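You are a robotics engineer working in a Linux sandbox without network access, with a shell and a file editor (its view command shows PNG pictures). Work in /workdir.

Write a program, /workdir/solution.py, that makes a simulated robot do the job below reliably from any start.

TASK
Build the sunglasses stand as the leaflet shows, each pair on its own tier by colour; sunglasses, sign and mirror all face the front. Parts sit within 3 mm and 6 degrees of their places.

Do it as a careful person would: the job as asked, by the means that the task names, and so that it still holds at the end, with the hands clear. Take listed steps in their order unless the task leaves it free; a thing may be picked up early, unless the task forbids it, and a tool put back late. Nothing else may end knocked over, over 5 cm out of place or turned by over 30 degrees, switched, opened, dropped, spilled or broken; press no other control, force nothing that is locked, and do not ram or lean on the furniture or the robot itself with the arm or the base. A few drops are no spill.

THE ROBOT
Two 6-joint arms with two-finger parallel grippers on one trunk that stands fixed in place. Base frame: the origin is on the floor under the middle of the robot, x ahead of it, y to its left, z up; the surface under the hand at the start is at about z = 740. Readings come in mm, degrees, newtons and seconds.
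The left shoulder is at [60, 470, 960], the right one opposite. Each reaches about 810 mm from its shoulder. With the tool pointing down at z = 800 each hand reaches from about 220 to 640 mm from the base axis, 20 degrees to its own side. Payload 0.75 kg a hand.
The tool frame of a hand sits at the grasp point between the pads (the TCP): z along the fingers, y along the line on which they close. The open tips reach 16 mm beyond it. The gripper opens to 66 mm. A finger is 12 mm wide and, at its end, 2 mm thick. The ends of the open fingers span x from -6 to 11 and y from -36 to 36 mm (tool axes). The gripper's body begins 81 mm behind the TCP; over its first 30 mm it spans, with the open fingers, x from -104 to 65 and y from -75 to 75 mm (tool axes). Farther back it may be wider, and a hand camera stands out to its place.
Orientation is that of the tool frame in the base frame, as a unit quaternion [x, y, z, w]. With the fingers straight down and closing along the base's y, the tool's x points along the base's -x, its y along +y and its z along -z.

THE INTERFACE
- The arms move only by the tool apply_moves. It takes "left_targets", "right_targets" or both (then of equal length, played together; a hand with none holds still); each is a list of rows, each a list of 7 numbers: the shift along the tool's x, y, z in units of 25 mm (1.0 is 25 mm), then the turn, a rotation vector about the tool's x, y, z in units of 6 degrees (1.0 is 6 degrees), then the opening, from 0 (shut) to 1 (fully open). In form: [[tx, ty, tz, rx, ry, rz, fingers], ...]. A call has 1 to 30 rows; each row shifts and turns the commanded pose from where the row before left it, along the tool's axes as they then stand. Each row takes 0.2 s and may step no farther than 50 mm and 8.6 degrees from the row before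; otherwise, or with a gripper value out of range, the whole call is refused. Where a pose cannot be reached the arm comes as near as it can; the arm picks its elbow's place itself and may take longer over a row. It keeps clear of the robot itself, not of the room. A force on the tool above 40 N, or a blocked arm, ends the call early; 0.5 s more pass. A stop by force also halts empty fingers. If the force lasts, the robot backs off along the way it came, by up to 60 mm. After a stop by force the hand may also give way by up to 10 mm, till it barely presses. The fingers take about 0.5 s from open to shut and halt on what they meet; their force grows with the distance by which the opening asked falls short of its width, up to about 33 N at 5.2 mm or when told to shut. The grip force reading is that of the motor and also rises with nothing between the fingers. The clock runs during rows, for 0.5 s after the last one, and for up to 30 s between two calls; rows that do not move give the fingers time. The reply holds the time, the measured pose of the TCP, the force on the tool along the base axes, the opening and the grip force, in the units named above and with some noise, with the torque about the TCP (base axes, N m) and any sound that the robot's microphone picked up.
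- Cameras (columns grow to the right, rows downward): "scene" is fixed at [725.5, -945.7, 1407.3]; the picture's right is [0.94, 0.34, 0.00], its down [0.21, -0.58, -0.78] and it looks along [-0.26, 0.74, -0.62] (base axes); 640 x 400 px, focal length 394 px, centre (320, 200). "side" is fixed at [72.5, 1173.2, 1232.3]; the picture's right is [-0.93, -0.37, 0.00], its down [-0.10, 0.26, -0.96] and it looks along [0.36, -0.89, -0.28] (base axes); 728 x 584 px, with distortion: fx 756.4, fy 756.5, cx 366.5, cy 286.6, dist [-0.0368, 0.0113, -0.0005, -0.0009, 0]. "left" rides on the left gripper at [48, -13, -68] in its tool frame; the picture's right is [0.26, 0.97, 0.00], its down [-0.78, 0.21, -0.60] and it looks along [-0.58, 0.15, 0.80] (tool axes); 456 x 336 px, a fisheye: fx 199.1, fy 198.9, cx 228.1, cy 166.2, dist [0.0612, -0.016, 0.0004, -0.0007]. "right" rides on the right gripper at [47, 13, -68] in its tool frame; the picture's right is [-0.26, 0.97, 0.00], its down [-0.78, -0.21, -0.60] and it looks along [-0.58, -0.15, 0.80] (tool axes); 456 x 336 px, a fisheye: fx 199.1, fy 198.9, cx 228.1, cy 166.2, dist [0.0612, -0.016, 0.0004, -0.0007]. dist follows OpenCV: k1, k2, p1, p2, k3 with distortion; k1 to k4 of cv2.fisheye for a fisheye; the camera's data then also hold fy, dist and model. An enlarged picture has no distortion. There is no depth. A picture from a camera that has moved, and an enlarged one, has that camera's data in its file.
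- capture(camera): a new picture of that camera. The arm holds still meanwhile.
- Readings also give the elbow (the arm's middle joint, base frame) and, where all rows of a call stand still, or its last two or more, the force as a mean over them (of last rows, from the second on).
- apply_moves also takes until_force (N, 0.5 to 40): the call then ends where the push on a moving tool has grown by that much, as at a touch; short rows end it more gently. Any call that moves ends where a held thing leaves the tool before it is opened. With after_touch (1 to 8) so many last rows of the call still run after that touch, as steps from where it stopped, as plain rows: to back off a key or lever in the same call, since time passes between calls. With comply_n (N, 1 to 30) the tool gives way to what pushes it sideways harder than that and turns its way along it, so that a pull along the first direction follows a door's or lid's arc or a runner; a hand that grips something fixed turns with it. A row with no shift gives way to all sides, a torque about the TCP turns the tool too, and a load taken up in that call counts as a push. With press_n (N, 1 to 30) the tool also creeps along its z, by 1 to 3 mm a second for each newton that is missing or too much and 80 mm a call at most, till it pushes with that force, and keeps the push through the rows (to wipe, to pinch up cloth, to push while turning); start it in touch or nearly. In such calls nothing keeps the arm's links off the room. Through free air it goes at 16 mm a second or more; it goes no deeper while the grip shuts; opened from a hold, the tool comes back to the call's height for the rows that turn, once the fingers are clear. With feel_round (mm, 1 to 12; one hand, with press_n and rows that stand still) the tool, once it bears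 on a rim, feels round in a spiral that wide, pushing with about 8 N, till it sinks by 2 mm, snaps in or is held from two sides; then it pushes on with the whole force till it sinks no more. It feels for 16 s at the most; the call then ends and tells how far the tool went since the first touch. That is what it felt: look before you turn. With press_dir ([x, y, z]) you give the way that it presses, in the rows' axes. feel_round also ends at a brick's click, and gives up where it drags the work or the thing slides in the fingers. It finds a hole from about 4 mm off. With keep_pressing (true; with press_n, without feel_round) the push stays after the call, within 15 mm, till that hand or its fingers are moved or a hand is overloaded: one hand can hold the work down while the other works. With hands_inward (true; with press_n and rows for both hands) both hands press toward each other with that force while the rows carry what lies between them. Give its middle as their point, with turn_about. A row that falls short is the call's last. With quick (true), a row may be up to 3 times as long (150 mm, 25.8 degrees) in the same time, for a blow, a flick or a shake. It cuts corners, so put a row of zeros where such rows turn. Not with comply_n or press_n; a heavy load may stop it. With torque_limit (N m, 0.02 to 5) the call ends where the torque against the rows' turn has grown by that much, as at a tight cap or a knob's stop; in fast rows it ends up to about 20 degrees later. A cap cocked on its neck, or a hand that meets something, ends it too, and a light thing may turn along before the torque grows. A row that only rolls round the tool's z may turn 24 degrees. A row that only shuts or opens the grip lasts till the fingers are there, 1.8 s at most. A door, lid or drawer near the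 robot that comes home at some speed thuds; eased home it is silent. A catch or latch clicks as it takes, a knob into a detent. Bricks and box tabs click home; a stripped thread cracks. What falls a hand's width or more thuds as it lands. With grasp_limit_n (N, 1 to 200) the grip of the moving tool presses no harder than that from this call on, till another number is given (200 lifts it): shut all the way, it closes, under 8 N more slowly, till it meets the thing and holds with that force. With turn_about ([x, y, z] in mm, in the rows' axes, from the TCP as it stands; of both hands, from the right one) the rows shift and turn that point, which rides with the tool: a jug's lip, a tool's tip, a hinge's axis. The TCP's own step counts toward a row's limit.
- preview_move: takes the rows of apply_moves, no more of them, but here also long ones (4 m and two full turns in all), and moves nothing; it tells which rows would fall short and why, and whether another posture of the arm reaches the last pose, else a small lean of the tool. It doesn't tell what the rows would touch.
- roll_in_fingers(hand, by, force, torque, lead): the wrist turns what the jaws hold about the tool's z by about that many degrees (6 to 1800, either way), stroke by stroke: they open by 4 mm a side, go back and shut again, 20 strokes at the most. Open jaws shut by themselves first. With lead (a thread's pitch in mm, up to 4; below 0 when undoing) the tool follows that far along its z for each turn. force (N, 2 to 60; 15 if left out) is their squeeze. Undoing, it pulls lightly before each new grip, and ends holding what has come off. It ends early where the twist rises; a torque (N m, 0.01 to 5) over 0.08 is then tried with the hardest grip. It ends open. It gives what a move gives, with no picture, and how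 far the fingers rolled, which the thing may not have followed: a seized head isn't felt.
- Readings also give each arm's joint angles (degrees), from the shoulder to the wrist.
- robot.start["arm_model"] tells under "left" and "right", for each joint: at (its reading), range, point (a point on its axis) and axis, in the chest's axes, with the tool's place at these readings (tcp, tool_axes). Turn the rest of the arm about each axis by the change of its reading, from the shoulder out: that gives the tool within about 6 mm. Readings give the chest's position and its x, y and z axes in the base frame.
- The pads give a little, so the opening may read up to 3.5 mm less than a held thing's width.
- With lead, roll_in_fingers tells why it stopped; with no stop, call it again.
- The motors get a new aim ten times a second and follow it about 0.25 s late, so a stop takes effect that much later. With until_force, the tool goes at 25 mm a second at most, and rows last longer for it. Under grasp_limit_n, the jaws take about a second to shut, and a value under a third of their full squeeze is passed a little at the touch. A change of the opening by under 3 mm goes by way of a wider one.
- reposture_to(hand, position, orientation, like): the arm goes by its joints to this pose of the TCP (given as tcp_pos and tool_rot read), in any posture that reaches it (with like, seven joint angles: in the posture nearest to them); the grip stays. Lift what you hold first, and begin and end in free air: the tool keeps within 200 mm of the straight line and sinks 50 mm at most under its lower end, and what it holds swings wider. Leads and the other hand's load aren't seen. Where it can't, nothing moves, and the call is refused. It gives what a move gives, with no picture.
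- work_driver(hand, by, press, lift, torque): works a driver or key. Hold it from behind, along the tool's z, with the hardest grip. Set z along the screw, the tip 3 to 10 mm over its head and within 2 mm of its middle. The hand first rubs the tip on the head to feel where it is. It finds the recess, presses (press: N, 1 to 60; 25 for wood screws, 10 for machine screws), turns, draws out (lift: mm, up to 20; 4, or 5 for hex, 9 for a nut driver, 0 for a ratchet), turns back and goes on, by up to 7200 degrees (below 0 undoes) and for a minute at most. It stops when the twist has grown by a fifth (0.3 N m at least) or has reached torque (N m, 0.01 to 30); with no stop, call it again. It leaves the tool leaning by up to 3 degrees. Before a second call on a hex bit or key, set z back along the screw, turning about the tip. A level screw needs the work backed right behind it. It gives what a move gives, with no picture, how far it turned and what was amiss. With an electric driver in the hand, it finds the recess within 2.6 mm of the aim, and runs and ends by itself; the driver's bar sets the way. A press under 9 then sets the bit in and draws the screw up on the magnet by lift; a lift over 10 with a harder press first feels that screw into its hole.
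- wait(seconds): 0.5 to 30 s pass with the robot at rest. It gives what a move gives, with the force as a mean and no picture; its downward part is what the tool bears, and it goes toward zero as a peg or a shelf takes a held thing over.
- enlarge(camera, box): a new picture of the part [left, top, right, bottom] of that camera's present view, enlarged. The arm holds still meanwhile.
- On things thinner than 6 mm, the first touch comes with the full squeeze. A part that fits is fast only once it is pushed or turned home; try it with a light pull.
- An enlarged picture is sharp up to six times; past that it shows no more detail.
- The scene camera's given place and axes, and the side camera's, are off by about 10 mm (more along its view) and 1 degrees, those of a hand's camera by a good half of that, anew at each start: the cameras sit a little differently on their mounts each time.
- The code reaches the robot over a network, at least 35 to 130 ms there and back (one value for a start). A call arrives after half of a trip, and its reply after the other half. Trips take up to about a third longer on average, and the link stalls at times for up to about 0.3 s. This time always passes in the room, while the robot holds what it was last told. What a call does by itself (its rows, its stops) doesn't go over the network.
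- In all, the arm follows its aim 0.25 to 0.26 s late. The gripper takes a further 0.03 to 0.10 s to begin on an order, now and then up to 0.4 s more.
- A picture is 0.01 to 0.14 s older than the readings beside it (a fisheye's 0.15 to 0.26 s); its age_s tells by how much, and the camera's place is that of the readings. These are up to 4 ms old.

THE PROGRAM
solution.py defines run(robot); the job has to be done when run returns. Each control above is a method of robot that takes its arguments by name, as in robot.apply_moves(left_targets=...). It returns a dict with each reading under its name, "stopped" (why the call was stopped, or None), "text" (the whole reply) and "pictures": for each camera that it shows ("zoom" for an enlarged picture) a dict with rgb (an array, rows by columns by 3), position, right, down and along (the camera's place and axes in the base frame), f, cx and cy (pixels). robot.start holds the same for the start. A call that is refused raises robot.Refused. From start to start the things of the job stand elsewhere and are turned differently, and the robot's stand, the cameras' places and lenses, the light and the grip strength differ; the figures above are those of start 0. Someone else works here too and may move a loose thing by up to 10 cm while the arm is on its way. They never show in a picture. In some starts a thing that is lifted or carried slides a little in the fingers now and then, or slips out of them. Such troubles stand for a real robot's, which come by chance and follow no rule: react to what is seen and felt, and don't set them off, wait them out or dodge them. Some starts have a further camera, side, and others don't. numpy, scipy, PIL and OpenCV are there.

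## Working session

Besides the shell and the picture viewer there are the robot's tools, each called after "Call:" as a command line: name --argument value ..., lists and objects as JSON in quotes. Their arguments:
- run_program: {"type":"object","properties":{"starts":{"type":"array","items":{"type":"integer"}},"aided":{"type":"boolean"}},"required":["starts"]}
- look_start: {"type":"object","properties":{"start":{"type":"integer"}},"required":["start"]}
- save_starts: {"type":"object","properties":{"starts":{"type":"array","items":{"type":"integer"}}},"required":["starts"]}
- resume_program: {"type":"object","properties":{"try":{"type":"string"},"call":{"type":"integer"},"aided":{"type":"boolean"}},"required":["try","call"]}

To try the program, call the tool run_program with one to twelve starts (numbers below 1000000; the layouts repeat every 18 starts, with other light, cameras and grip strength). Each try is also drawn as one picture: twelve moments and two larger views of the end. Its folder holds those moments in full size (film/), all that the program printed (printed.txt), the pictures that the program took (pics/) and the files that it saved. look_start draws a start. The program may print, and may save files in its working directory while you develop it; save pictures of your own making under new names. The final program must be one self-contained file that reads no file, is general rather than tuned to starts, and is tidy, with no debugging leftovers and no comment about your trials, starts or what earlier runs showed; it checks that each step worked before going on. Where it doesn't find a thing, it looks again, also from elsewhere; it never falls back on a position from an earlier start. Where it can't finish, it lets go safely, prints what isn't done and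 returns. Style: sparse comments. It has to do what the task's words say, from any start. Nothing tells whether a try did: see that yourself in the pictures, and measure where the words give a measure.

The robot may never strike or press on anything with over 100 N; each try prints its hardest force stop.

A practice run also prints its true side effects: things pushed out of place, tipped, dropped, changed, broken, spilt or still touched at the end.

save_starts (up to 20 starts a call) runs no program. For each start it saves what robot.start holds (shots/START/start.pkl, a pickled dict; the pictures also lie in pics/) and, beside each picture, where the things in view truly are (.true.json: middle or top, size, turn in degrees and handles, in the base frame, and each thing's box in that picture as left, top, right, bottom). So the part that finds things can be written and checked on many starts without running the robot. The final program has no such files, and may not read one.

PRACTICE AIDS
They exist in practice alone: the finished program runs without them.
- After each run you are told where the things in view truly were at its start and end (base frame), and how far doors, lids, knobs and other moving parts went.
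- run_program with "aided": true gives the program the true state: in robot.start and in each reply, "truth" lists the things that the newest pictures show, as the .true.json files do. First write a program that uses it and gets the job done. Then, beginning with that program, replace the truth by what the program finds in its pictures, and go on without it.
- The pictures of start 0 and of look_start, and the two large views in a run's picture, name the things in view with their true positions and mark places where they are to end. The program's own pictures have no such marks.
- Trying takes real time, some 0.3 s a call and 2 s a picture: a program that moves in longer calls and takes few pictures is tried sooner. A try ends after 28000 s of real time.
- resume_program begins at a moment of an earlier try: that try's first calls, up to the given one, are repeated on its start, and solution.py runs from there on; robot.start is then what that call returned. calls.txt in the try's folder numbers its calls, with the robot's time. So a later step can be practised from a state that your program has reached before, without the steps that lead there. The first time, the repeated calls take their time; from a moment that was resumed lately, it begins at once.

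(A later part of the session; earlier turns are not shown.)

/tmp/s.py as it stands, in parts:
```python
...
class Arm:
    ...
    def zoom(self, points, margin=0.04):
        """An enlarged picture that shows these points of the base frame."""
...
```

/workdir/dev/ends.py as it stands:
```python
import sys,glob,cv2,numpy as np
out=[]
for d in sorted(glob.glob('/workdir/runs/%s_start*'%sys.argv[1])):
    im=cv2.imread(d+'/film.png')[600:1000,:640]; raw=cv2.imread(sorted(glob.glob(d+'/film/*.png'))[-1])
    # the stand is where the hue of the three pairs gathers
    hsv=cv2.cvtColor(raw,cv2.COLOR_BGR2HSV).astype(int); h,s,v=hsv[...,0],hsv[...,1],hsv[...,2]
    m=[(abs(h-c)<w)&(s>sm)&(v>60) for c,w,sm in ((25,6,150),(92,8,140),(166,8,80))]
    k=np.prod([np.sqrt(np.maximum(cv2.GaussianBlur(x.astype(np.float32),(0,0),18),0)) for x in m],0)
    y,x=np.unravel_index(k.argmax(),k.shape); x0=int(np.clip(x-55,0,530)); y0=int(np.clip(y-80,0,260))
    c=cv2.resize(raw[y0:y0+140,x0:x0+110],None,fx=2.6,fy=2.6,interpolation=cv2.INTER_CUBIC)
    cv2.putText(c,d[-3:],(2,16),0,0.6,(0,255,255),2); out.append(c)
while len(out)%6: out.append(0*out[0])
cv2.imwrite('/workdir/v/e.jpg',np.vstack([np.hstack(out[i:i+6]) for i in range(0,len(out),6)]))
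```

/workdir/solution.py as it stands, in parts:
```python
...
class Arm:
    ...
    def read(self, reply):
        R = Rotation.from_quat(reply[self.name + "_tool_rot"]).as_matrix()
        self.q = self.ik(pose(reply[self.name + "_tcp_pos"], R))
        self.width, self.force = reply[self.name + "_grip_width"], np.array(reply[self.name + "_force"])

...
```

Call:
run_program --starts '[283,284,285,286,287,288,289,290,291,292,293,294]'

```text
start 283: the program ran to its end; ended at 940 s after 585 calls; force stops 0; side effects: none; picture: runs/048_start283/film.png
truly, at the start (base frame, mm): stand plinth middle [494.0, -28.0, 777.0], turned -2.0 degrees; tier beam middle [362.0, -163.0, 752.0], turned -86.0 degrees; grooved bar middle [688.0, -167.0, 747.0], turned -4.0 degrees; temple bar middle [468.0, -372.0, 748.0], turned -81.0 degrees; show sunglasses middle [359.0, 379.0, 762.0], turned -94.0 degrees; stand post middle [348.0, 187.0, 786.0], turned -98.0 degrees; tier beam middle [358.0, -234.0, 752.0], turned -86.0 degrees; grooved bar middle [412.0, -381.0, 747.0], turned -86.0 degrees; temple bar middle [543.0, -406.0, 748.0], turned -89.0 degrees; show sunglasses middle [281.0, 193.0, 761.0], turned -102.0 degrees; stand post middle [637.0, -60.0, 786.0], turned 47.0 degrees; tier beam middle [324.0, -364.0, 752.0], turned 151.0 degrees; grooved bar middle [518.0, -211.0, 747.0], turned -97.0 degrees; temple bar middle [709.0, -346.0, 748.0], turned 177.0 degrees; show sunglasses middle [460.0, 150.0, 763.0], turned -81.0 degrees; stand post middle [337.0, 1.0, 786.0], turned 174.0 degrees
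truly, at the end (base frame, mm): stand plinth middle [325.0, -29.0, 777.0], turned -4.0 degrees; tier beam middle [327.0, -2.0, 944.0], turned 177.0 degrees; grooved bar middle [324.0, -67.0, 951.0], turned -4.0 degrees; temple bar middle [331.0, 63.0, 874.0], turned 176.0 degrees; show sunglasses middle [321.0, -67.0, 820.0], turned -4.0 degrees; stand post middle [327.0, -3.0, 846.0], turned -4.0 degrees; tier beam middle [327.0, -3.0, 788.0], turned -5.0 degrees; grooved bar middle [323.0, -67.0, 873.0], turned 176.0 degrees; temple bar middle [333.0, 62.0, 796.0], turned 175.0 degrees; show sunglasses middle [322.0, -67.0, 897.0], turned -3.0 degrees; stand post middle [326.0, -2.0, 1002.0], turned -4.0 degrees; tier beam middle [327.0, -2.0, 866.0], turned -4.0 degrees; grooved bar middle [321.0, -67.0, 795.0], turned 175.0 degrees; temple bar middle [330.0, 62.0, 952.0], turned 177.0 degrees; show sunglasses middle [323.0, -66.0, 977.0], turned -4.0 degrees; stand post middle [327.0, -2.0, 924.0], turned 176.0 degrees

start 284: the program ran to its end; ended at 1048 s after 640 calls; force stops 0; side effects: none; picture: runs/048_start284/film.png
truly, at the start (base frame, mm): stand plinth middle [432.0, -35.0, 777.0], turned -100.0 degrees; tier beam middle [346.0, -163.0, 752.0], turned -89.0 degrees; grooved bar middle [608.0, -142.0, 747.0], turned 155.0 degrees; temple bar middle [490.0, -351.0, 748.0], turned -96.0 degrees; show sunglasses middle [323.0, 400.0, 762.0], turned -104.0 degrees; stand post middle [289.0, 28.0, 786.0], turned 11.0 degrees; tier beam middle [388.0, -223.0, 752.0], turned -88.0 degrees; grooved bar middle [660.0, -223.0, 747.0], turned 178.0 degrees; temple bar middle [544.0, -389.0, 748.0], turned -93.0 degrees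; show sunglasses middle [291.0, 219.0, 761.0], turned -115.0 degrees; stand post middle [397.0, 157.0, 786.0], turned -44.0 degrees; tier beam middle [321.0, -335.0, 752.0], turned -25.0 degrees; grooved bar middle [722.0, -434.0, 747.0], turned -105.0 degrees; temple bar middle [613.0, -386.0, 748.0], turned -99.0 degrees; show sunglasses middle [499.0, 191.0, 763.0], turned -114.0 degrees; stand post middle [602.0, -53.0, 786.0], turned -6.0 degrees
truly, at the end (base frame, mm): stand plinth middle [432.0, -35.0, 777.0], turned -101.0 degrees; tier beam middle [458.0, -39.0, 788.0], turned -101.0 degrees; grooved bar middle [394.0, -26.0, 795.0], turned 80.0 degrees; temple bar middle [521.0, -50.0, 952.0], turned -100.0 degrees; show sunglasses middle [395.0, -28.0, 820.0], turned -100.0 degrees; stand post middle [457.0, -39.0, 1002.0], turned 79.0 degrees; tier beam middle [457.0, -38.0, 944.0], turned 80.0 degrees; grooved bar middle [394.0, -27.0, 873.0], turned -100.0 degrees; temple bar middle [521.0, -53.0, 796.0], turned 79.0 degrees; show sunglasses middle [393.0, -27.0, 897.0], turned -100.0 degrees; stand post middle [457.0, -39.0, 924.0], turned 79.0 degrees; tier beam middle [457.0, -39.0, 866.0], turned 79.0 degrees; grooved bar middle [393.0, -27.0, 951.0], turned -100.0 degrees; temple bar middle [521.0, -51.0, 874.0], turned -100.0 degrees; show sunglasses middle [393.0, -29.0, 977.0], turned -100.0 degrees; stand post middle [457.0, -39.0, 846.0], turned 79.0 degrees
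Setback: the right arm was stopped on its way

start 285: the program ran to its end; ended at 1037 s after 629 calls; force stops 0; side effects: none; picture: runs/048_start285/film.png
truly, at the start (base frame, mm): stand plinth middle [611.0, -65.0, 777.0], turned -93.0 degrees; tier beam middle [372.0, -266.0, 752.0], turned -93.0 degrees; grooved bar middle [425.0, -529.0, 747.0], turned 103.0 degrees; temple bar middle [607.0, -469.0, 748.0], turned -81.0 degrees; show sunglasses middle [302.0, 249.0, 762.0], turned -66.0 degrees; stand post middle [423.0, 63.0, 786.0], turned 99.0 degrees; tier beam middle [359.0, -171.0, 752.0], turned 65.0 degrees; grooved bar middle [707.0, -465.0, 747.0], turned -126.0 degrees; temple bar middle [677.0, -318.0, 748.0], turned 1.0 degrees; show sunglasses middle [332.0, 66.0, 761.0], turned -75.0 degrees; stand post middle [478.0, -54.0, 786.0], turned -124.0 degrees; tier beam middle [398.0, -317.0, 752.0], turned -90.0 degrees; grooved bar middle [690.0, -220.0, 747.0], turned 32.0 degrees; temple bar middle [522.0, -339.0, 748.0], turned -88.0 degrees; show sunglasses middle [488.0, 62.0, 763.0], turned -84.0 degrees; stand post middle [543.0, 94.0, 786.0], turned -166.0 degrees
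truly, at the end (base frame, mm): stand plinth middle [353.0, 16.0, 777.0], turned -87.0 degrees; tier beam middle [379.0, 18.0, 866.0], turned 92.0 degrees; grooved bar middle [315.0, 13.0, 795.0], turned -87.0 degrees; temple bar middle [444.0, 23.0, 796.0], turned -86.0 degrees; show sunglasses middle [315.0, 13.0, 820.0], turned -86.0 degrees; stand post middle [379.0, 18.0, 924.0], turned -87.0 degrees; tier beam middle [379.0, 18.0, 788.0], turned 94.0 degrees; grooved bar middle [315.0, 16.0, 951.0], turned -87.0 degrees; temple bar middle [445.0, 22.0, 952.0], turned 92.0 degrees; show sunglasses middle [314.0, 15.0, 897.0], turned -86.0 degrees; stand post middle [379.0, 18.0, 846.0], turned 92.0 degrees; tier beam middle [380.0, 19.0, 944.0], turned 93.0 degrees; grooved bar middle [314.0, 16.0, 873.0], turned 93.0 degrees; temple bar middle [443.0, 20.0, 874.0], turned 92.0 degrees; show sunglasses middle [315.0, 15.0, 977.0], turned -87.0 degrees; stand post middle [380.0, 18.0, 1002.0], turned -87.0 degrees
Setback: the cap is not where it was

start 286: the program ran to its end; ended at 1131 s after 666 calls; force stops 0; side effects: none; picture: runs/048_start286/film.png
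truly, at the start (base frame, mm): stand plinth middle [523.0, -59.0, 777.0], turned 6.0 degrees; tier beam middle [403.0, -201.0, 752.0], turned -79.0 degrees; grooved bar middle [536.0, -265.0, 747.0], turned -92.0 degrees; temple bar middle [503.0, -469.0, 748.0], turned -96.0 degrees; show sunglasses middle [349.0, 337.0, 762.0], turned -89.0 degrees; stand post middle [471.0, 126.0, 786.0], turned 88.0 degrees; tier beam middle [416.0, -272.0, 752.0], turned -90.0 degrees; grooved bar middle [659.0, -118.0, 747.0], turned 45.0 degrees; temple bar middle [591.0, -487.0, 748.0], turned 78.0 degrees; show sunglasses middle [344.0, 86.0, 761.0], turned -66.0 degrees; stand post middle [592.0, -247.0, 786.0], turned -75.0 degrees; tier beam middle [416.0, -348.0, 752.0], turned -90.0 degrees; grooved bar middle [696.0, -281.0, 747.0], turned 134.0 degrees; temple bar middle [751.0, -461.0, 748.0], turned -135.0 degrees; show sunglasses middle [535.0, 156.0, 763.0], turned -106.0 degrees; stand post middle [389.0, -57.0, 786.0], turned -131.0 degrees
truly, at the end (base frame, mm): stand plinth middle [360.0, -20.0, 777.0], turned 4.0 degrees; tier beam middle [359.0, 6.0, 944.0], turned -176.0 degrees; grooved bar middle [362.0, -58.0, 795.0], turned -176.0 degrees; temple bar middle [353.0, 71.0, 874.0], turned 5.0 degrees; show sunglasses middle [362.0, -58.0, 820.0], turned 4.0 degrees; stand post middle [359.0, 6.0, 1002.0], turned -176.0 degrees; tier beam middle [359.0, 6.0, 866.0], turned -175.0 degrees; grooved bar middle [365.0, -58.0, 873.0], turned 4.0 degrees; temple bar middle [353.0, 71.0, 796.0], turned 4.0 degrees; show sunglasses middle [365.0, -58.0, 897.0], turned 4.0 degrees; stand post middle [359.0, 6.0, 924.0], turned 4.0 degrees; tier beam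 middle [358.0, 6.0, 788.0], turned 4.0 degrees; grooved bar middle [364.0, -58.0, 951.0], turned -176.0 degrees; temple bar middle [354.0, 71.0, 952.0], turned -175.0 degrees; show sunglasses middle [363.0, -59.0, 977.0], turned 4.0 degrees; stand post middle [358.0, 6.0, 846.0], turned -176.0 degrees
Setback: the temple bar is not where it was
Setback: the right arm was stopped

start 287: the program ran to its end; ended at 1037 s after 685 calls; force stops 0; side effects: none; picture: runs/048_start287/film.png
truly, at the start (base frame, mm): stand plinth middle [435.0, -120.0, 777.0], turned -89.0 degrees; tier beam middle [339.0, -250.0, 752.0], turned 69.0 degrees; grooved bar middle [587.0, -379.0, 747.0], turned -8.0 degrees; temple bar middle [612.0, -534.0, 748.0], turned -76.0 degrees; show sunglasses middle [350.0, 282.0, 762.0], turned -128.0 degrees; stand post middle [463.0, -272.0, 786.0], turned -157.0 degrees; tier beam middle [322.0, -379.0, 752.0], turned 59.0 degrees; grooved bar middle [625.0, -72.0, 747.0], turned 108.0 degrees; temple bar middle [689.0, -247.0, 748.0], turned 106.0 degrees; show sunglasses middle [304.0, 90.0, 761.0], turned -92.0 degrees; stand post middle [407.0, -14.0, 786.0], turned 93.0 degrees; tier beam middle [412.0, -543.0, 752.0], turned -14.0 degrees; grooved bar middle [585.0, -259.0, 747.0], turned -58.0 degrees; temple bar middle [506.0, -525.0, 748.0], turned 87.0 degrees; show sunglasses middle [500.0, 53.0, 763.0], turned -64.0 degrees; stand post middle [376.0, 57.0, 786.0], turned -95.0 degrees
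truly, at the end (base frame, mm): stand plinth middle [345.0, -99.0, 777.0], turned -90.0 degrees; tier beam middle [372.0, -99.0, 944.0], turned -91.0 degrees; grooved bar middle [307.0, -98.0, 873.0], turned -90.0 degrees; temple bar middle [436.0, -99.0, 796.0], turned 90.0 degrees; show sunglasses middle [306.0, -101.0, 820.0], turned -90.0 degrees; stand post middle [371.0, -99.0, 846.0], turned 89.0 degrees; tier beam middle [371.0, -99.0, 866.0], turned -90.0 degrees; grooved bar middle [307.0, -98.0, 951.0], turned -91.0 degrees; temple bar middle [437.0, -100.0, 952.0], turned 89.0 degrees; show sunglasses middle [307.0, -99.0, 897.0], turned -90.0 degrees; stand post middle [371.0, -99.0, 924.0], turned -91.0 degrees; tier beam middle [371.0, -100.0, 788.0], turned 90.0 degrees; grooved bar middle [306.0, -100.0, 795.0], turned 90.0 degrees; temple bar middle [437.0, -99.0, 874.0], turned -91.0 degrees; show sunglasses middle [307.0, -98.0, 977.0], turned -90.0 degrees; stand post middle [372.0, -99.0, 1002.0], turned -91.0 degrees
Setback: the right arm was stopped on its way

start 288: the program ran to its end; ended at 1149 s after 733 calls; force stops 0; side effects: none; picture: runs/048_start288/film.png
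truly, at the start (base frame, mm): stand plinth middle [432.0, -114.0, 777.0], turned 70.0 degrees; tier beam middle [685.0, -315.0, 752.0], turned -149.0 degrees; grooved bar middle [727.0, -490.0, 747.0], turned -98.0 degrees; temple bar middle [511.0, -484.0, 748.0], turned -90.0 degrees; show sunglasses middle [337.0, 263.0, 762.0], turned -73.0 degrees; stand post middle [311.0, -253.0, 786.0], turned 85.0 degrees; tier beam middle [334.0, -310.0, 752.0], turned -89.0 degrees; grooved bar middle [480.0, -278.0, 747.0], turned 46.0 degrees; temple bar middle [555.0, -509.0, 748.0], turned 90.0 degrees; show sunglasses middle [348.0, 71.0, 761.0], turned -99.0 degrees; stand post middle [287.0, -41.0, 786.0], turned -117.0 degrees; tier beam middle [299.0, -452.0, 752.0], turned 156.0 degrees; grooved bar middle [678.0, -131.0, 747.0], turned 77.0 degrees; temple bar middle [623.0, -507.0, 748.0], turned -94.0 degrees; show sunglasses middle [490.0, 115.0, 763.0], turned -97.0 degrees; stand post middle [586.0, -17.0, 786.0], turned 136.0 degrees
truly, at the end (base frame, mm): stand plinth middle [348.0, 12.0, 777.0], turned 68.0 degrees; tier beam middle [324.0, 22.0, 944.0], turned -111.0 degrees; grooved bar middle [385.0, -2.0, 951.0], turned -111.0 degrees; temple bar middle [264.0, 45.0, 952.0], turned -111.0 degrees; show sunglasses middle [384.0, -4.0, 820.0], turned 69.0 degrees; stand post middle [324.0, 22.0, 846.0], turned -111.0 degrees; tier beam middle [324.0, 22.0, 866.0], turned -112.0 degrees; grooved bar middle [385.0, -3.0, 795.0], turned -111.0 degrees; temple bar middle [264.0, 46.0, 874.0], turned -111.0 degrees; show sunglasses middle [384.0, -2.0, 897.0], turned 69.0 degrees; stand post middle [324.0, 21.0, 924.0], turned -111.0 degrees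; tier beam middle [324.0, 21.0, 788.0], turned -112.0 degrees; grooved bar middle [385.0, -2.0, 873.0], turned 69.0 degrees; temple bar middle [264.0, 46.0, 796.0], turned -110.0 degrees; show sunglasses middle [384.0, -3.0, 977.0], turned 69.0 degrees; stand post middle [324.0, 22.0, 1002.0], turned 69.0 degrees
Setback: the beam does not show in the hand

start 289: the program ran to its end; ended at 1140 s after 705 calls; force stops 0; side effects: none; picture: runs/048_start289/film.png
truly, at the start (base frame, mm): stand plinth middle [457.0, -35.0, 777.0], turned -68.0 degrees; tier beam middle [362.0, -155.0, 752.0], turned -90.0 degrees; grooved bar middle [639.0, -50.0, 747.0], turned 102.0 degrees; temple bar middle [485.0, -416.0, 748.0], turned -87.0 degrees; show sunglasses middle [395.0, 404.0, 762.0], turned -99.0 degrees; stand post middle [347.0, 148.0, 786.0], turned 27.0 degrees; tier beam middle [346.0, -204.0, 752.0], turned -92.0 degrees; grooved bar middle [611.0, -197.0, 747.0], turned -65.0 degrees; temple bar middle [543.0, -392.0, 748.0], turned -83.0 degrees; show sunglasses middle [293.0, 115.0, 761.0], turned -82.0 degrees; stand post middle [292.0, -48.0, 786.0], turned 99.0 degrees; tier beam middle [352.0, -417.0, 752.0], turned 19.0 degrees; grooved bar middle [728.0, -383.0, 747.0], turned -138.0 degrees; temple bar middle [603.0, -357.0, 748.0], turned -85.0 degrees; show sunglasses middle [519.0, 185.0, 763.0], turned -113.0 degrees; stand post middle [414.0, -270.0, 786.0], turned 14.0 degrees
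truly, at the end (base frame, mm): stand plinth middle [361.0, -80.0, 777.0], turned -71.0 degrees; tier beam middle [386.0, -71.0, 944.0], turned -72.0 degrees; grooved bar middle [324.0, -91.0, 951.0], turned -71.0 degrees; temple bar middle [448.0, -50.0, 952.0], turned -72.0 degrees; show sunglasses middle [325.0, -93.0, 820.0], turned -71.0 degrees; stand post middle [386.0, -71.0, 1002.0], turned -72.0 degrees; tier beam middle [386.0, -72.0, 788.0], turned 109.0 degrees; grooved bar middle [325.0, -91.0, 873.0], turned -71.0 degrees; temple bar middle [448.0, -50.0, 874.0], turned -72.0 degrees; show sunglasses middle [325.0, -92.0, 897.0], turned -72.0 degrees; stand post middle [386.0, -71.0, 924.0], turned -72.0 degrees; tier beam middle [386.0, -71.0, 866.0], turned -72.0 degrees; grooved bar middle [325.0, -93.0, 795.0], turned 109.0 degrees; temple bar middle [447.0, -51.0, 796.0], turned 108.0 degrees; show sunglasses middle [324.0, -89.0, 977.0], turned -71.0 degrees; stand post middle [386.0, -71.0, 846.0], turned 109.0 degrees
Setback: the plinth is not where it was
Setback: the sign does not show in the hand
Setback: the right arm was stopped on its way

start 290: the program ran to its end; ended at 1055 s after 676 calls; force stops 0; side effects: none; picture: runs/048_start290/film.png
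truly, at the start (base frame, mm): stand plinth middle [575.0, 31.0, 777.0], turned -87.0 degrees; tier beam middle [355.0, -136.0, 752.0], turned -88.0 degrees; grooved bar middle [422.0, -77.0, 747.0], turned 8.0 degrees; temple bar middle [424.0, -443.0, 748.0], turned 143.0 degrees; show sunglasses middle [351.0, 404.0, 762.0], turned -92.0 degrees; stand post middle [343.0, -11.0, 786.0], turned -112.0 degrees; tier beam middle [458.0, -213.0, 752.0], turned -88.0 degrees; grooved bar middle [681.0, -124.0, 747.0], turned 33.0 degrees; temple bar middle [549.0, -373.0, 748.0], turned -99.0 degrees; show sunglasses middle [377.0, 244.0, 761.0], turned -110.0 degrees; stand post middle [576.0, -183.0, 786.0], turned 165.0 degrees; tier beam middle [345.0, -270.0, 752.0], turned -86.0 degrees; grooved bar middle [710.0, -245.0, 747.0], turned -112.0 degrees; temple bar middle [715.0, -427.0, 748.0], turned -38.0 degrees; show sunglasses middle [521.0, 191.0, 763.0], turned -65.0 degrees; stand post middle [516.0, -126.0, 786.0], turned 3.0 degrees
truly, at the end (base frame, mm): stand plinth middle [365.0, -13.0, 777.0], turned -95.0 degrees; tier beam middle [392.0, -15.0, 944.0], turned -97.0 degrees; grooved bar middle [327.0, -8.0, 795.0], turned -96.0 degrees; temple bar middle [455.0, -24.0, 796.0], turned 82.0 degrees; show sunglasses middle [326.0, -7.0, 820.0], turned -96.0 degrees; stand post middle [391.0, -16.0, 846.0], turned -96.0 degrees; tier beam middle [391.0, -16.0, 788.0], turned -97.0 degrees; grooved bar middle [327.0, -7.0, 951.0], turned 84.0 degrees; temple bar middle [456.0, -22.0, 874.0], turned -96.0 degrees; show sunglasses middle [327.0, -9.0, 897.0], turned -97.0 degrees; stand post middle [392.0, -15.0, 1002.0], turned 84.0 degrees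; tier beam middle [392.0, -15.0, 866.0], turned 84.0 degrees; grooved bar middle [327.0, -9.0, 873.0], turned 84.0 degrees; temple bar middle [456.0, -22.0, 952.0], turned 83.0 degrees; show sunglasses middle [327.0, -8.0, 977.0], turned -96.0 degrees; stand post middle [392.0, -15.0, 924.0], turned -96.0 degrees
Setback: the post has slid in the fingers

start 291: the program ran to its end; ended at 1146 s after 761 calls; force stops 0; side effects: none; picture: runs/048_start291/film.png
truly, at the start (base frame, mm): stand plinth middle [459.0, -16.0, 777.0], turned 180.0 degrees; tier beam middle [396.0, -148.0, 752.0], turned -82.0 degrees; grooved bar middle [627.0, -51.0, 747.0], turned 169.0 degrees; temple bar middle [500.0, -380.0, 748.0], turned -90.0 degrees; show sunglasses middle [379.0, 393.0, 762.0], turned -109.0 degrees; stand post middle [358.0, -73.0, 786.0], turned 174.0 degrees; tier beam middle [351.0, -257.0, 752.0], turned -102.0 degrees; grooved bar middle [611.0, -187.0, 747.0], turned -175.0 degrees; temple bar middle [557.0, -356.0, 748.0], turned -81.0 degrees; show sunglasses middle [286.0, 226.0, 761.0], turned -98.0 degrees; stand post middle [331.0, 33.0, 786.0], turned -171.0 degrees; tier beam middle [378.0, -433.0, 752.0], turned -46.0 degrees; grooved bar middle [679.0, -264.0, 747.0], turned 18.0 degrees; temple bar middle [712.0, -412.0, 748.0], turned -64.0 degrees; show sunglasses middle [444.0, 180.0, 763.0], turned -107.0 degrees; stand post middle [285.0, -65.0, 786.0], turned 30.0 degrees
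truly, at the end (base frame, mm): stand plinth middle [326.0, 30.0, 777.0], turned 178.0 degrees; tier beam middle [326.0, 4.0, 944.0], turned 179.0 degrees; grooved bar middle [327.0, 69.0, 951.0], turned 179.0 degrees; temple bar middle [324.0, -61.0, 874.0], turned -2.0 degrees; show sunglasses middle [327.0, 69.0, 820.0], turned 179.0 degrees; stand post middle [326.0, 4.0, 846.0], turned 178.0 degrees; tier beam middle [326.0, 4.0, 866.0], turned -2.0 degrees; grooved bar middle [327.0, 69.0, 795.0], turned 179.0 degrees; temple bar middle [324.0, -60.0, 796.0], turned -1.0 degrees; show sunglasses middle [327.0, 69.0, 897.0], turned 178.0 degrees; stand post middle [326.0, 4.0, 924.0], turned 179.0 degrees; tier beam middle [326.0, 4.0, 788.0], turned 179.0 degrees; grooved bar middle [327.0, 69.0, 873.0], turned 179.0 degrees; temple bar middle [326.0, -61.0, 952.0], turned 178.0 degrees; show sunglasses middle [326.0, 69.0, 977.0], turned 179.0 degrees; stand post middle [326.0, 5.0, 1002.0], turned -1.0 degrees
Setback: the grooved bar does not go in from this grip
Setback: the right arm was stopped

start 292: the program ran to its end; ended at 1054 s after 678 calls; force stops 0; side effects: none; picture: runs/048_start292/film.png
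truly, at the start (base frame, mm): stand plinth middle [375.0, -9.0, 777.0], turned 8.0 degrees; tier beam middle [387.0, -160.0, 752.0], turned -88.0 degrees; grooved bar middle [640.0, -299.0, 747.0], turned -172.0 degrees; temple bar middle [478.0, -367.0, 748.0], turned -96.0 degrees; show sunglasses middle [334.0, 369.0, 762.0], turned -70.0 degrees; stand post middle [643.0, -19.0, 786.0], turned -37.0 degrees; tier beam middle [361.0, -215.0, 752.0], turned -92.0 degrees; grooved bar middle [562.0, -136.0, 747.0], turned -100.0 degrees; temple bar middle [539.0, -361.0, 748.0], turned -93.0 degrees; show sunglasses middle [262.0, 210.0, 761.0], turned -91.0 degrees; stand post middle [499.0, -14.0, 786.0], turned 167.0 degrees; tier beam middle [357.0, -281.0, 752.0], turned -105.0 degrees; grooved bar middle [678.0, -447.0, 747.0], turned -144.0 degrees; temple bar middle [668.0, -163.0, 748.0], turned 75.0 degrees; show sunglasses middle [442.0, 168.0, 763.0], turned -62.0 degrees; stand post middle [302.0, -363.0, 786.0], turned -68.0 degrees
truly, at the end (base frame, mm): stand plinth middle [329.0, 40.0, 777.0], turned 9.0 degrees; tier beam middle [326.0, 65.0, 866.0], turned -170.0 degrees; grooved bar middle [336.0, 1.0, 951.0], turned -170.0 degrees; temple bar middle [314.0, 129.0, 874.0], turned -169.0 degrees; show sunglasses middle [336.0, 2.0, 820.0], turned 10.0 degrees; stand post middle [326.0, 66.0, 1002.0], turned 9.0 degrees; tier beam middle [326.0, 65.0, 944.0], turned -171.0 degrees; grooved bar middle [336.0, 2.0, 795.0], turned -170.0 degrees; temple bar middle [314.0, 130.0, 796.0], turned -170.0 degrees; show sunglasses middle [336.0, 2.0, 897.0], turned 10.0 degrees; stand post middle [326.0, 65.0, 924.0], turned -171.0 degrees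; tier beam middle [325.0, 66.0, 788.0], turned 10.0 degrees; grooved bar middle [337.0, 1.0, 873.0], turned -171.0 degrees; temple bar middle [316.0, 129.0, 952.0], turned 10.0 degrees; show sunglasses middle [335.0, 2.0, 977.0], turned 10.0 degrees; stand post middle [325.0, 65.0, 846.0], turned -170.0 degrees

start 293: the program ran to its end; ended at 1219 s after 765 calls; force stops 0; side effects: none; picture: runs/048_start293/film.png
truly, at the start (base frame, mm): stand plinth middle [452.0, -144.0, 777.0], turned -87.0 degrees; tier beam middle [361.0, -264.0, 752.0], turned -91.0 degrees; grooved bar middle [406.0, -506.0, 747.0], turned 164.0 degrees; temple bar middle [498.0, -359.0, 748.0], turned 81.0 degrees; show sunglasses middle [301.0, 279.0, 762.0], turned -112.0 degrees; stand post middle [399.0, 79.0, 786.0], turned 148.0 degrees; tier beam middle [362.0, -313.0, 752.0], turned -90.0 degrees; grooved bar middle [630.0, -65.0, 747.0], turned -27.0 degrees; temple bar middle [700.0, -233.0, 748.0], turned 110.0 degrees; show sunglasses middle [314.0, 106.0, 761.0], turned -93.0 degrees; stand post middle [349.0, -20.0, 786.0], turned 127.0 degrees; tier beam middle [361.0, -391.0, 752.0], turned -98.0 degrees; grooved bar middle [573.0, -402.0, 747.0], turned 106.0 degrees; temple bar middle [756.0, -525.0, 748.0], turned -71.0 degrees; show sunglasses middle [548.0, 73.0, 763.0], turned -110.0 degrees; stand post middle [292.0, -211.0, 786.0], turned 94.0 degrees
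truly, at the end (base frame, mm): stand plinth middle [345.0, -77.0, 777.0], turned -89.0 degrees; tier beam middle [370.0, -77.0, 866.0], turned -89.0 degrees; grooved bar middle [306.0, -78.0, 951.0], turned 91.0 degrees; temple bar middle [436.0, -76.0, 796.0], turned -89.0 degrees; show sunglasses middle [308.0, -78.0, 820.0], turned -89.0 degrees; stand post middle [371.0, -77.0, 1002.0], turned 91.0 degrees; tier beam middle [370.0, -77.0, 944.0], turned 91.0 degrees; grooved bar middle [307.0, -77.0, 795.0], turned 91.0 degrees; temple bar middle [435.0, -77.0, 952.0], turned 91.0 degrees; show sunglasses middle [307.0, -78.0, 897.0], turned -89.0 degrees; stand post middle [370.0, -77.0, 924.0], turned -89.0 degrees; tier beam middle [371.0, -77.0, 788.0], turned 91.0 degrees; grooved bar middle [306.0, -78.0, 873.0], turned -89.0 degrees; temple bar middle [435.0, -77.0, 874.0], turned 91.0 degrees; show sunglasses middle [306.0, -78.0, 977.0], turned -89.0 degrees; stand post middle [371.0, -77.0, 846.0], turned -89.0 degrees
Setback: the left arm was stopped on its way
Setback: the fingers missed the mirror
Setback: the mirror is not where it was
Setback: the mirror does not show in the hand

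start 294: the program ran to its end; ended at 1110 s after 698 calls; force stops 0; side effects: none; picture: runs/048_start294/film.png
truly, at the start (base frame, mm): stand plinth middle [466.0, -90.0, 777.0], turned -1.0 degrees; tier beam middle [411.0, -246.0, 752.0], turned -91.0 degrees; grooved bar middle [582.0, -186.0, 747.0], turned -89.0 degrees; temple bar middle [715.0, -421.0, 748.0], turned 10.0 degrees; show sunglasses middle [346.0, 261.0, 762.0], turned -113.0 degrees; stand post middle [605.0, 79.0, 786.0], turned -52.0 degrees; tier beam middle [726.0, -235.0, 752.0], turned 1.0 degrees; grooved bar middle [491.0, -472.0, 747.0], turned 106.0 degrees; temple bar middle [581.0, -475.0, 748.0], turned -82.0 degrees; show sunglasses middle [368.0, 54.0, 761.0], turned -80.0 degrees; stand post middle [334.0, -66.0, 786.0], turned -79.0 degrees; tier beam middle [349.0, -471.0, 752.0], turned -176.0 degrees; grooved bar middle [644.0, -300.0, 747.0], turned -96.0 degrees; temple bar middle [703.0, -526.0, 748.0], turned 26.0 degrees; show sunglasses middle [505.0, 133.0, 763.0], turned -124.0 degrees; stand post middle [325.0, -186.0, 786.0], turned 43.0 degrees
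truly, at the end (base frame, mm): stand plinth middle [326.0, 26.0, 777.0], turned -2.0 degrees; tier beam middle [327.0, 53.0, 788.0], turned -2.0 degrees; grooved bar middle [326.0, -12.0, 873.0], turned 177.0 degrees; temple bar middle [329.0, 117.0, 952.0], turned 178.0 degrees; show sunglasses middle [324.0, -14.0, 820.0], turned -2.0 degrees; stand post middle [327.0, 52.0, 1002.0], turned -1.0 degrees; tier beam middle [327.0, 53.0, 944.0], turned -2.0 degrees; grooved bar middle [325.0, -13.0, 795.0], turned -2.0 degrees; temple bar middle [328.0, 117.0, 874.0], turned -1.0 degrees; show sunglasses middle [326.0, -11.0, 897.0], turned -2.0 degrees; stand post middle [327.0, 52.0, 846.0], turned 178.0 degrees; tier beam middle [327.0, 53.0, 866.0], turned 179.0 degrees; grooved bar middle [325.0, -12.0, 951.0], turned 178.0 degrees; temple bar middle [329.0, 117.0, 796.0], turned 178.0 degrees; show sunglasses middle [325.0, -11.0, 977.0], turned -2.0 degrees; stand post middle [327.0, 52.0, 924.0], turned 178.0 degrees
```

```bash
cd /workdir; cmp solution.py dev/solution_048.py && echo same; python - <<'EOF'
import re
s=open('dev/ends.py').read()
s=s.replace("y0=int(np.clip(y-80,0,260))","y0=int(np.clip(y-100,0,230))").replace("raw[y0:y0+140,x0:x0+110]","raw[y0:y0+170,x0:x0+110]")
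open('dev/ends.py','w').write(s)
EOF
python dev/ends.py 048; grep -c "" runs/048_start*/printed.txt; grep -h "Not done\|While" runs/048_start*/printed.txt
```

```text
same
runs/048_start283/printed.txt:0
runs/048_start284/printed.txt:1
runs/048_start285/printed.txt:1
runs/048_start286/printed.txt:2
runs/048_start287/printed.txt:1
runs/048_start288/printed.txt:1
runs/048_start289/printed.txt:3
runs/048_start290/printed.txt:1
runs/048_start291/printed.txt:2
runs/048_start292/printed.txt:0
runs/048_start293/printed.txt:4
runs/048_start294/printed.txt:0
```

View /workdir/v/e.jpg

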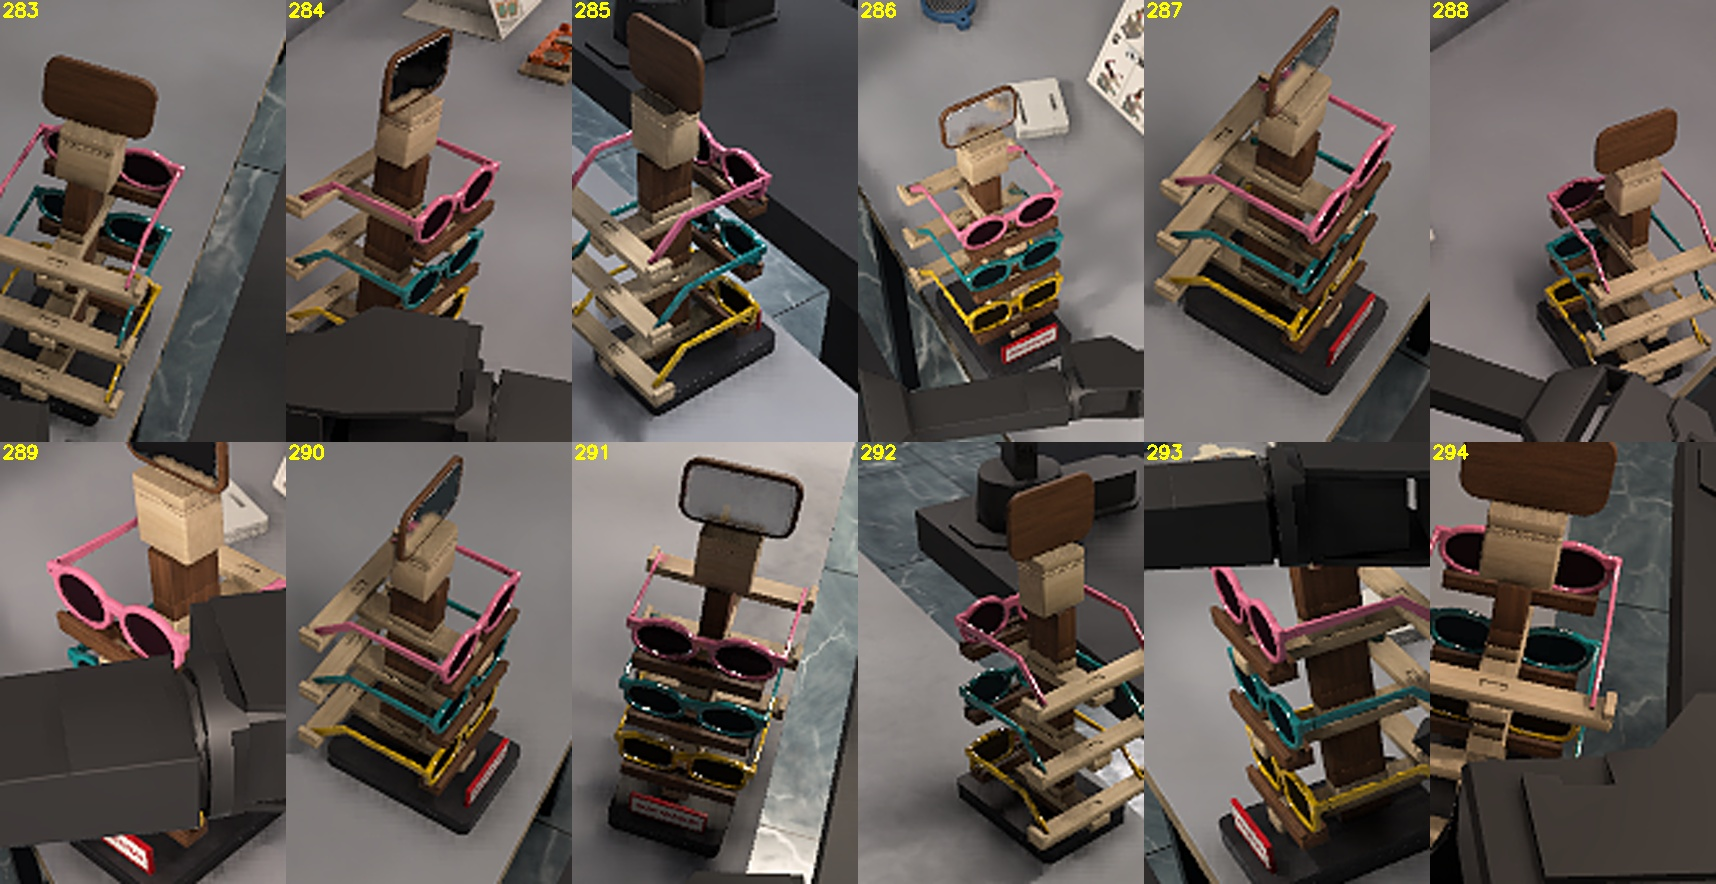

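```bash
cd /workdir; python - <<'EOF'
import glob,cv2,numpy as np
def tile(f,t):
    c=cv2.resize(cv2.imread(f),(270,270),interpolation=cv2.INTER_AREA); cv2.putText(c,t,(2,16),0,0.6,(0,255,255),2); return c
rows=[[],[]]
for s in (283,284,285,288,292,294):
    p=sorted(glob.glob('runs/048_start%d/pics/*zoom.png'%s))
    rows[0].append(tile(p[-2],str(s))); rows[1].append(tile(p[-1],str(s)))
p=sorted(glob.glob('runs/048_start293/pics/*zoom.png'))
rows.append([tile(f,'293') for f in p[-10:-4]])
cv2.imwrite('v/m.jpg',np.vstack([np.hstack(r) for r in rows]))
EOF
```

```text
(no output)
```

View /workdir/v/m.jpg

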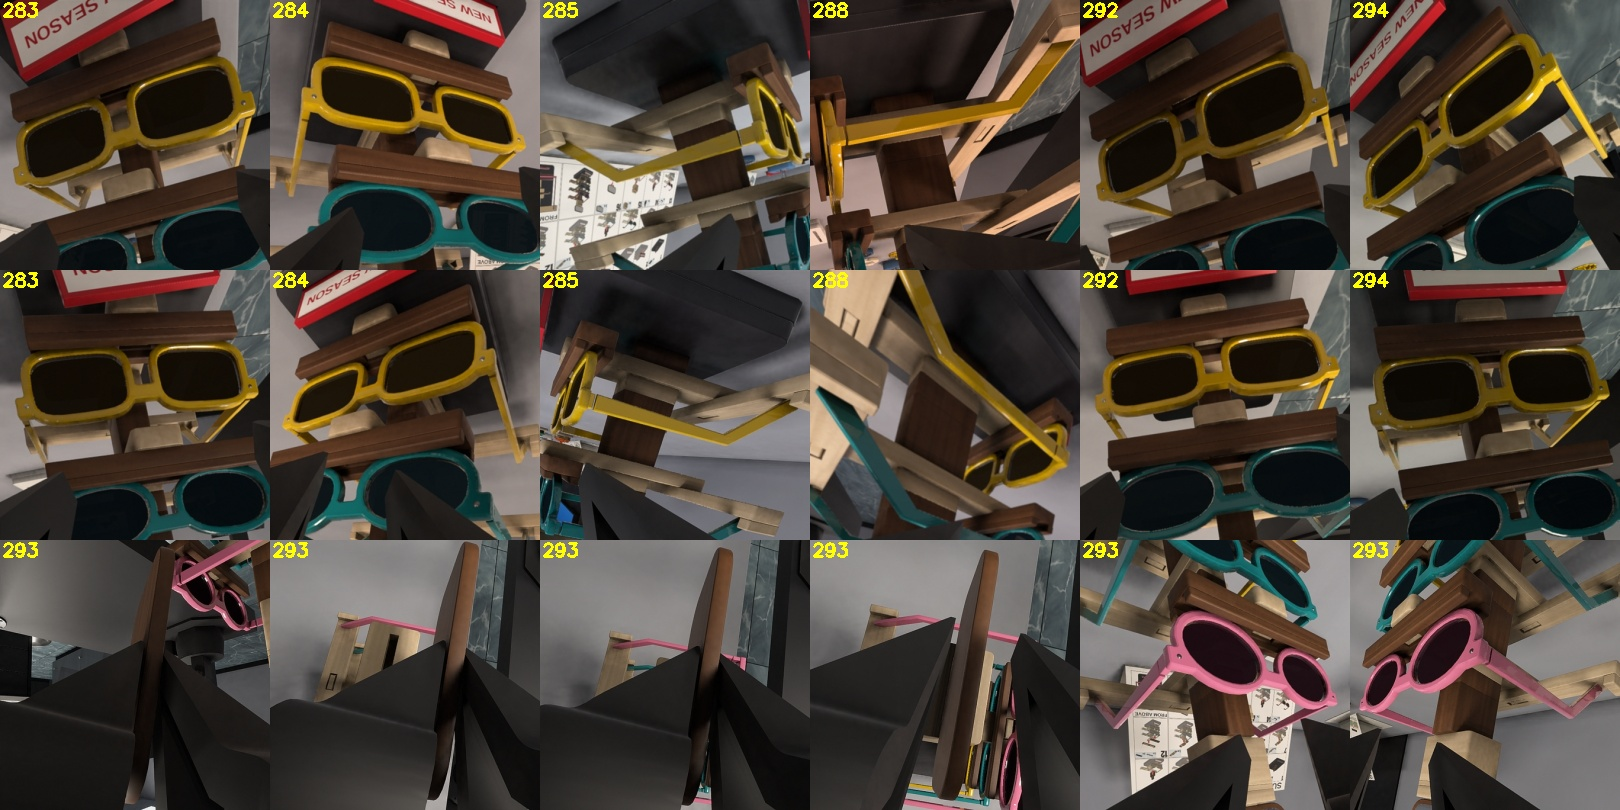

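View /workdir/runs/048_start293/film.png

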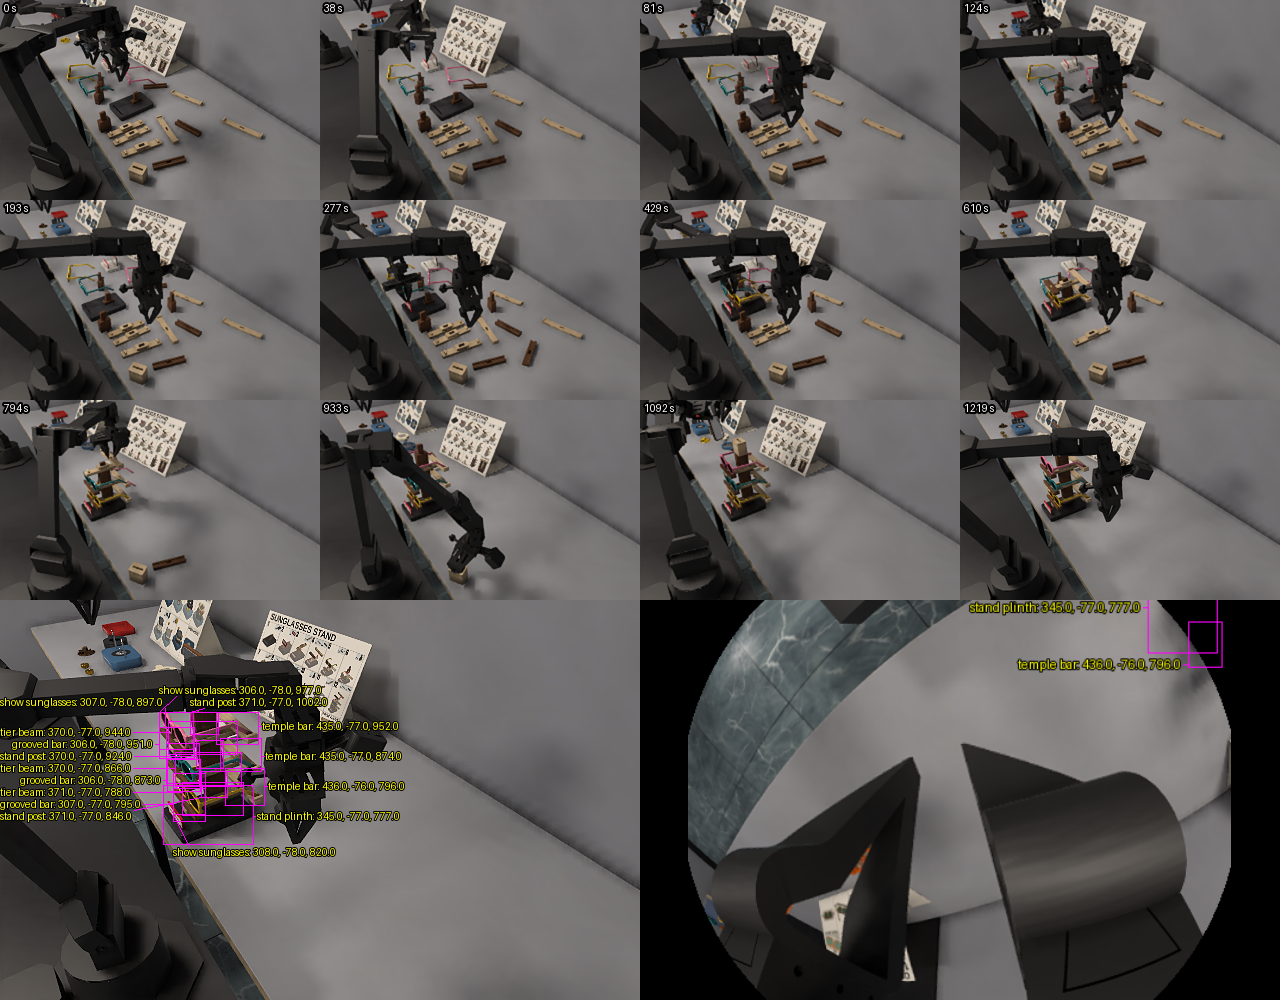

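```bash
cd /workdir && cmp solution.py dev/solution_048.py && wc -l solution.py && ls runs | tail -15 && for s in 285 288; do echo == $s; cat runs/048_start$s/printed.txt | head -60; ls runs/048_start$s/pics | grep png | tail -30; done
```

```text
2580 solution.py
046_start281
046_start282
047_start274
048_start283
048_start284
048_start285
048_start286
048_start287
048_start288
048_start289
048_start290
048_start291
048_start292
048_start293
048_start294
== 285
Setback: the cap is not where it was
562_zoom.png
568_zoom.png
571_zoom.png
574_zoom.png
580_zoom.png
586_zoom.png
594_zoom.png
599_zoom.png
601_zoom.png
603_zoom.png
605_zoom.png
607_zoom.png
609_zoom.png
612_zoom.png
617_zoom.png
619_zoom.png
622_zoom.png
629_zoom.png
633_zoom.png
636_zoom.png
640_zoom.png
642_zoom.png
645_zoom.png
657_zoom.png
661_zoom.png
664_zoom.png
667_zoom.png
671_zoom.png
675_zoom.png
680_zoom.png
== 288
Setback: the beam does not show in the hand
663_zoom.png
666_zoom.png
672_zoom.png
676_zoom.png
679_zoom.png
682_zoom.png
688_zoom.png
690_zoom.png
693_zoom.png
700_zoom.png
704_zoom.png
708_zoom.png
712_zoom.png
714_zoom.png
717_zoom.png
723_zoom.png
729_zoom.png
737_zoom.png
741_zoom.png
745_zoom.png
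749_zoom.png
752_zoom.png
755_zoom.png
766_zoom.png
770_zoom.png
774_zoom.png
777_zoom.png
780_zoom.png
783_zoom.png
786_zoom.png
```

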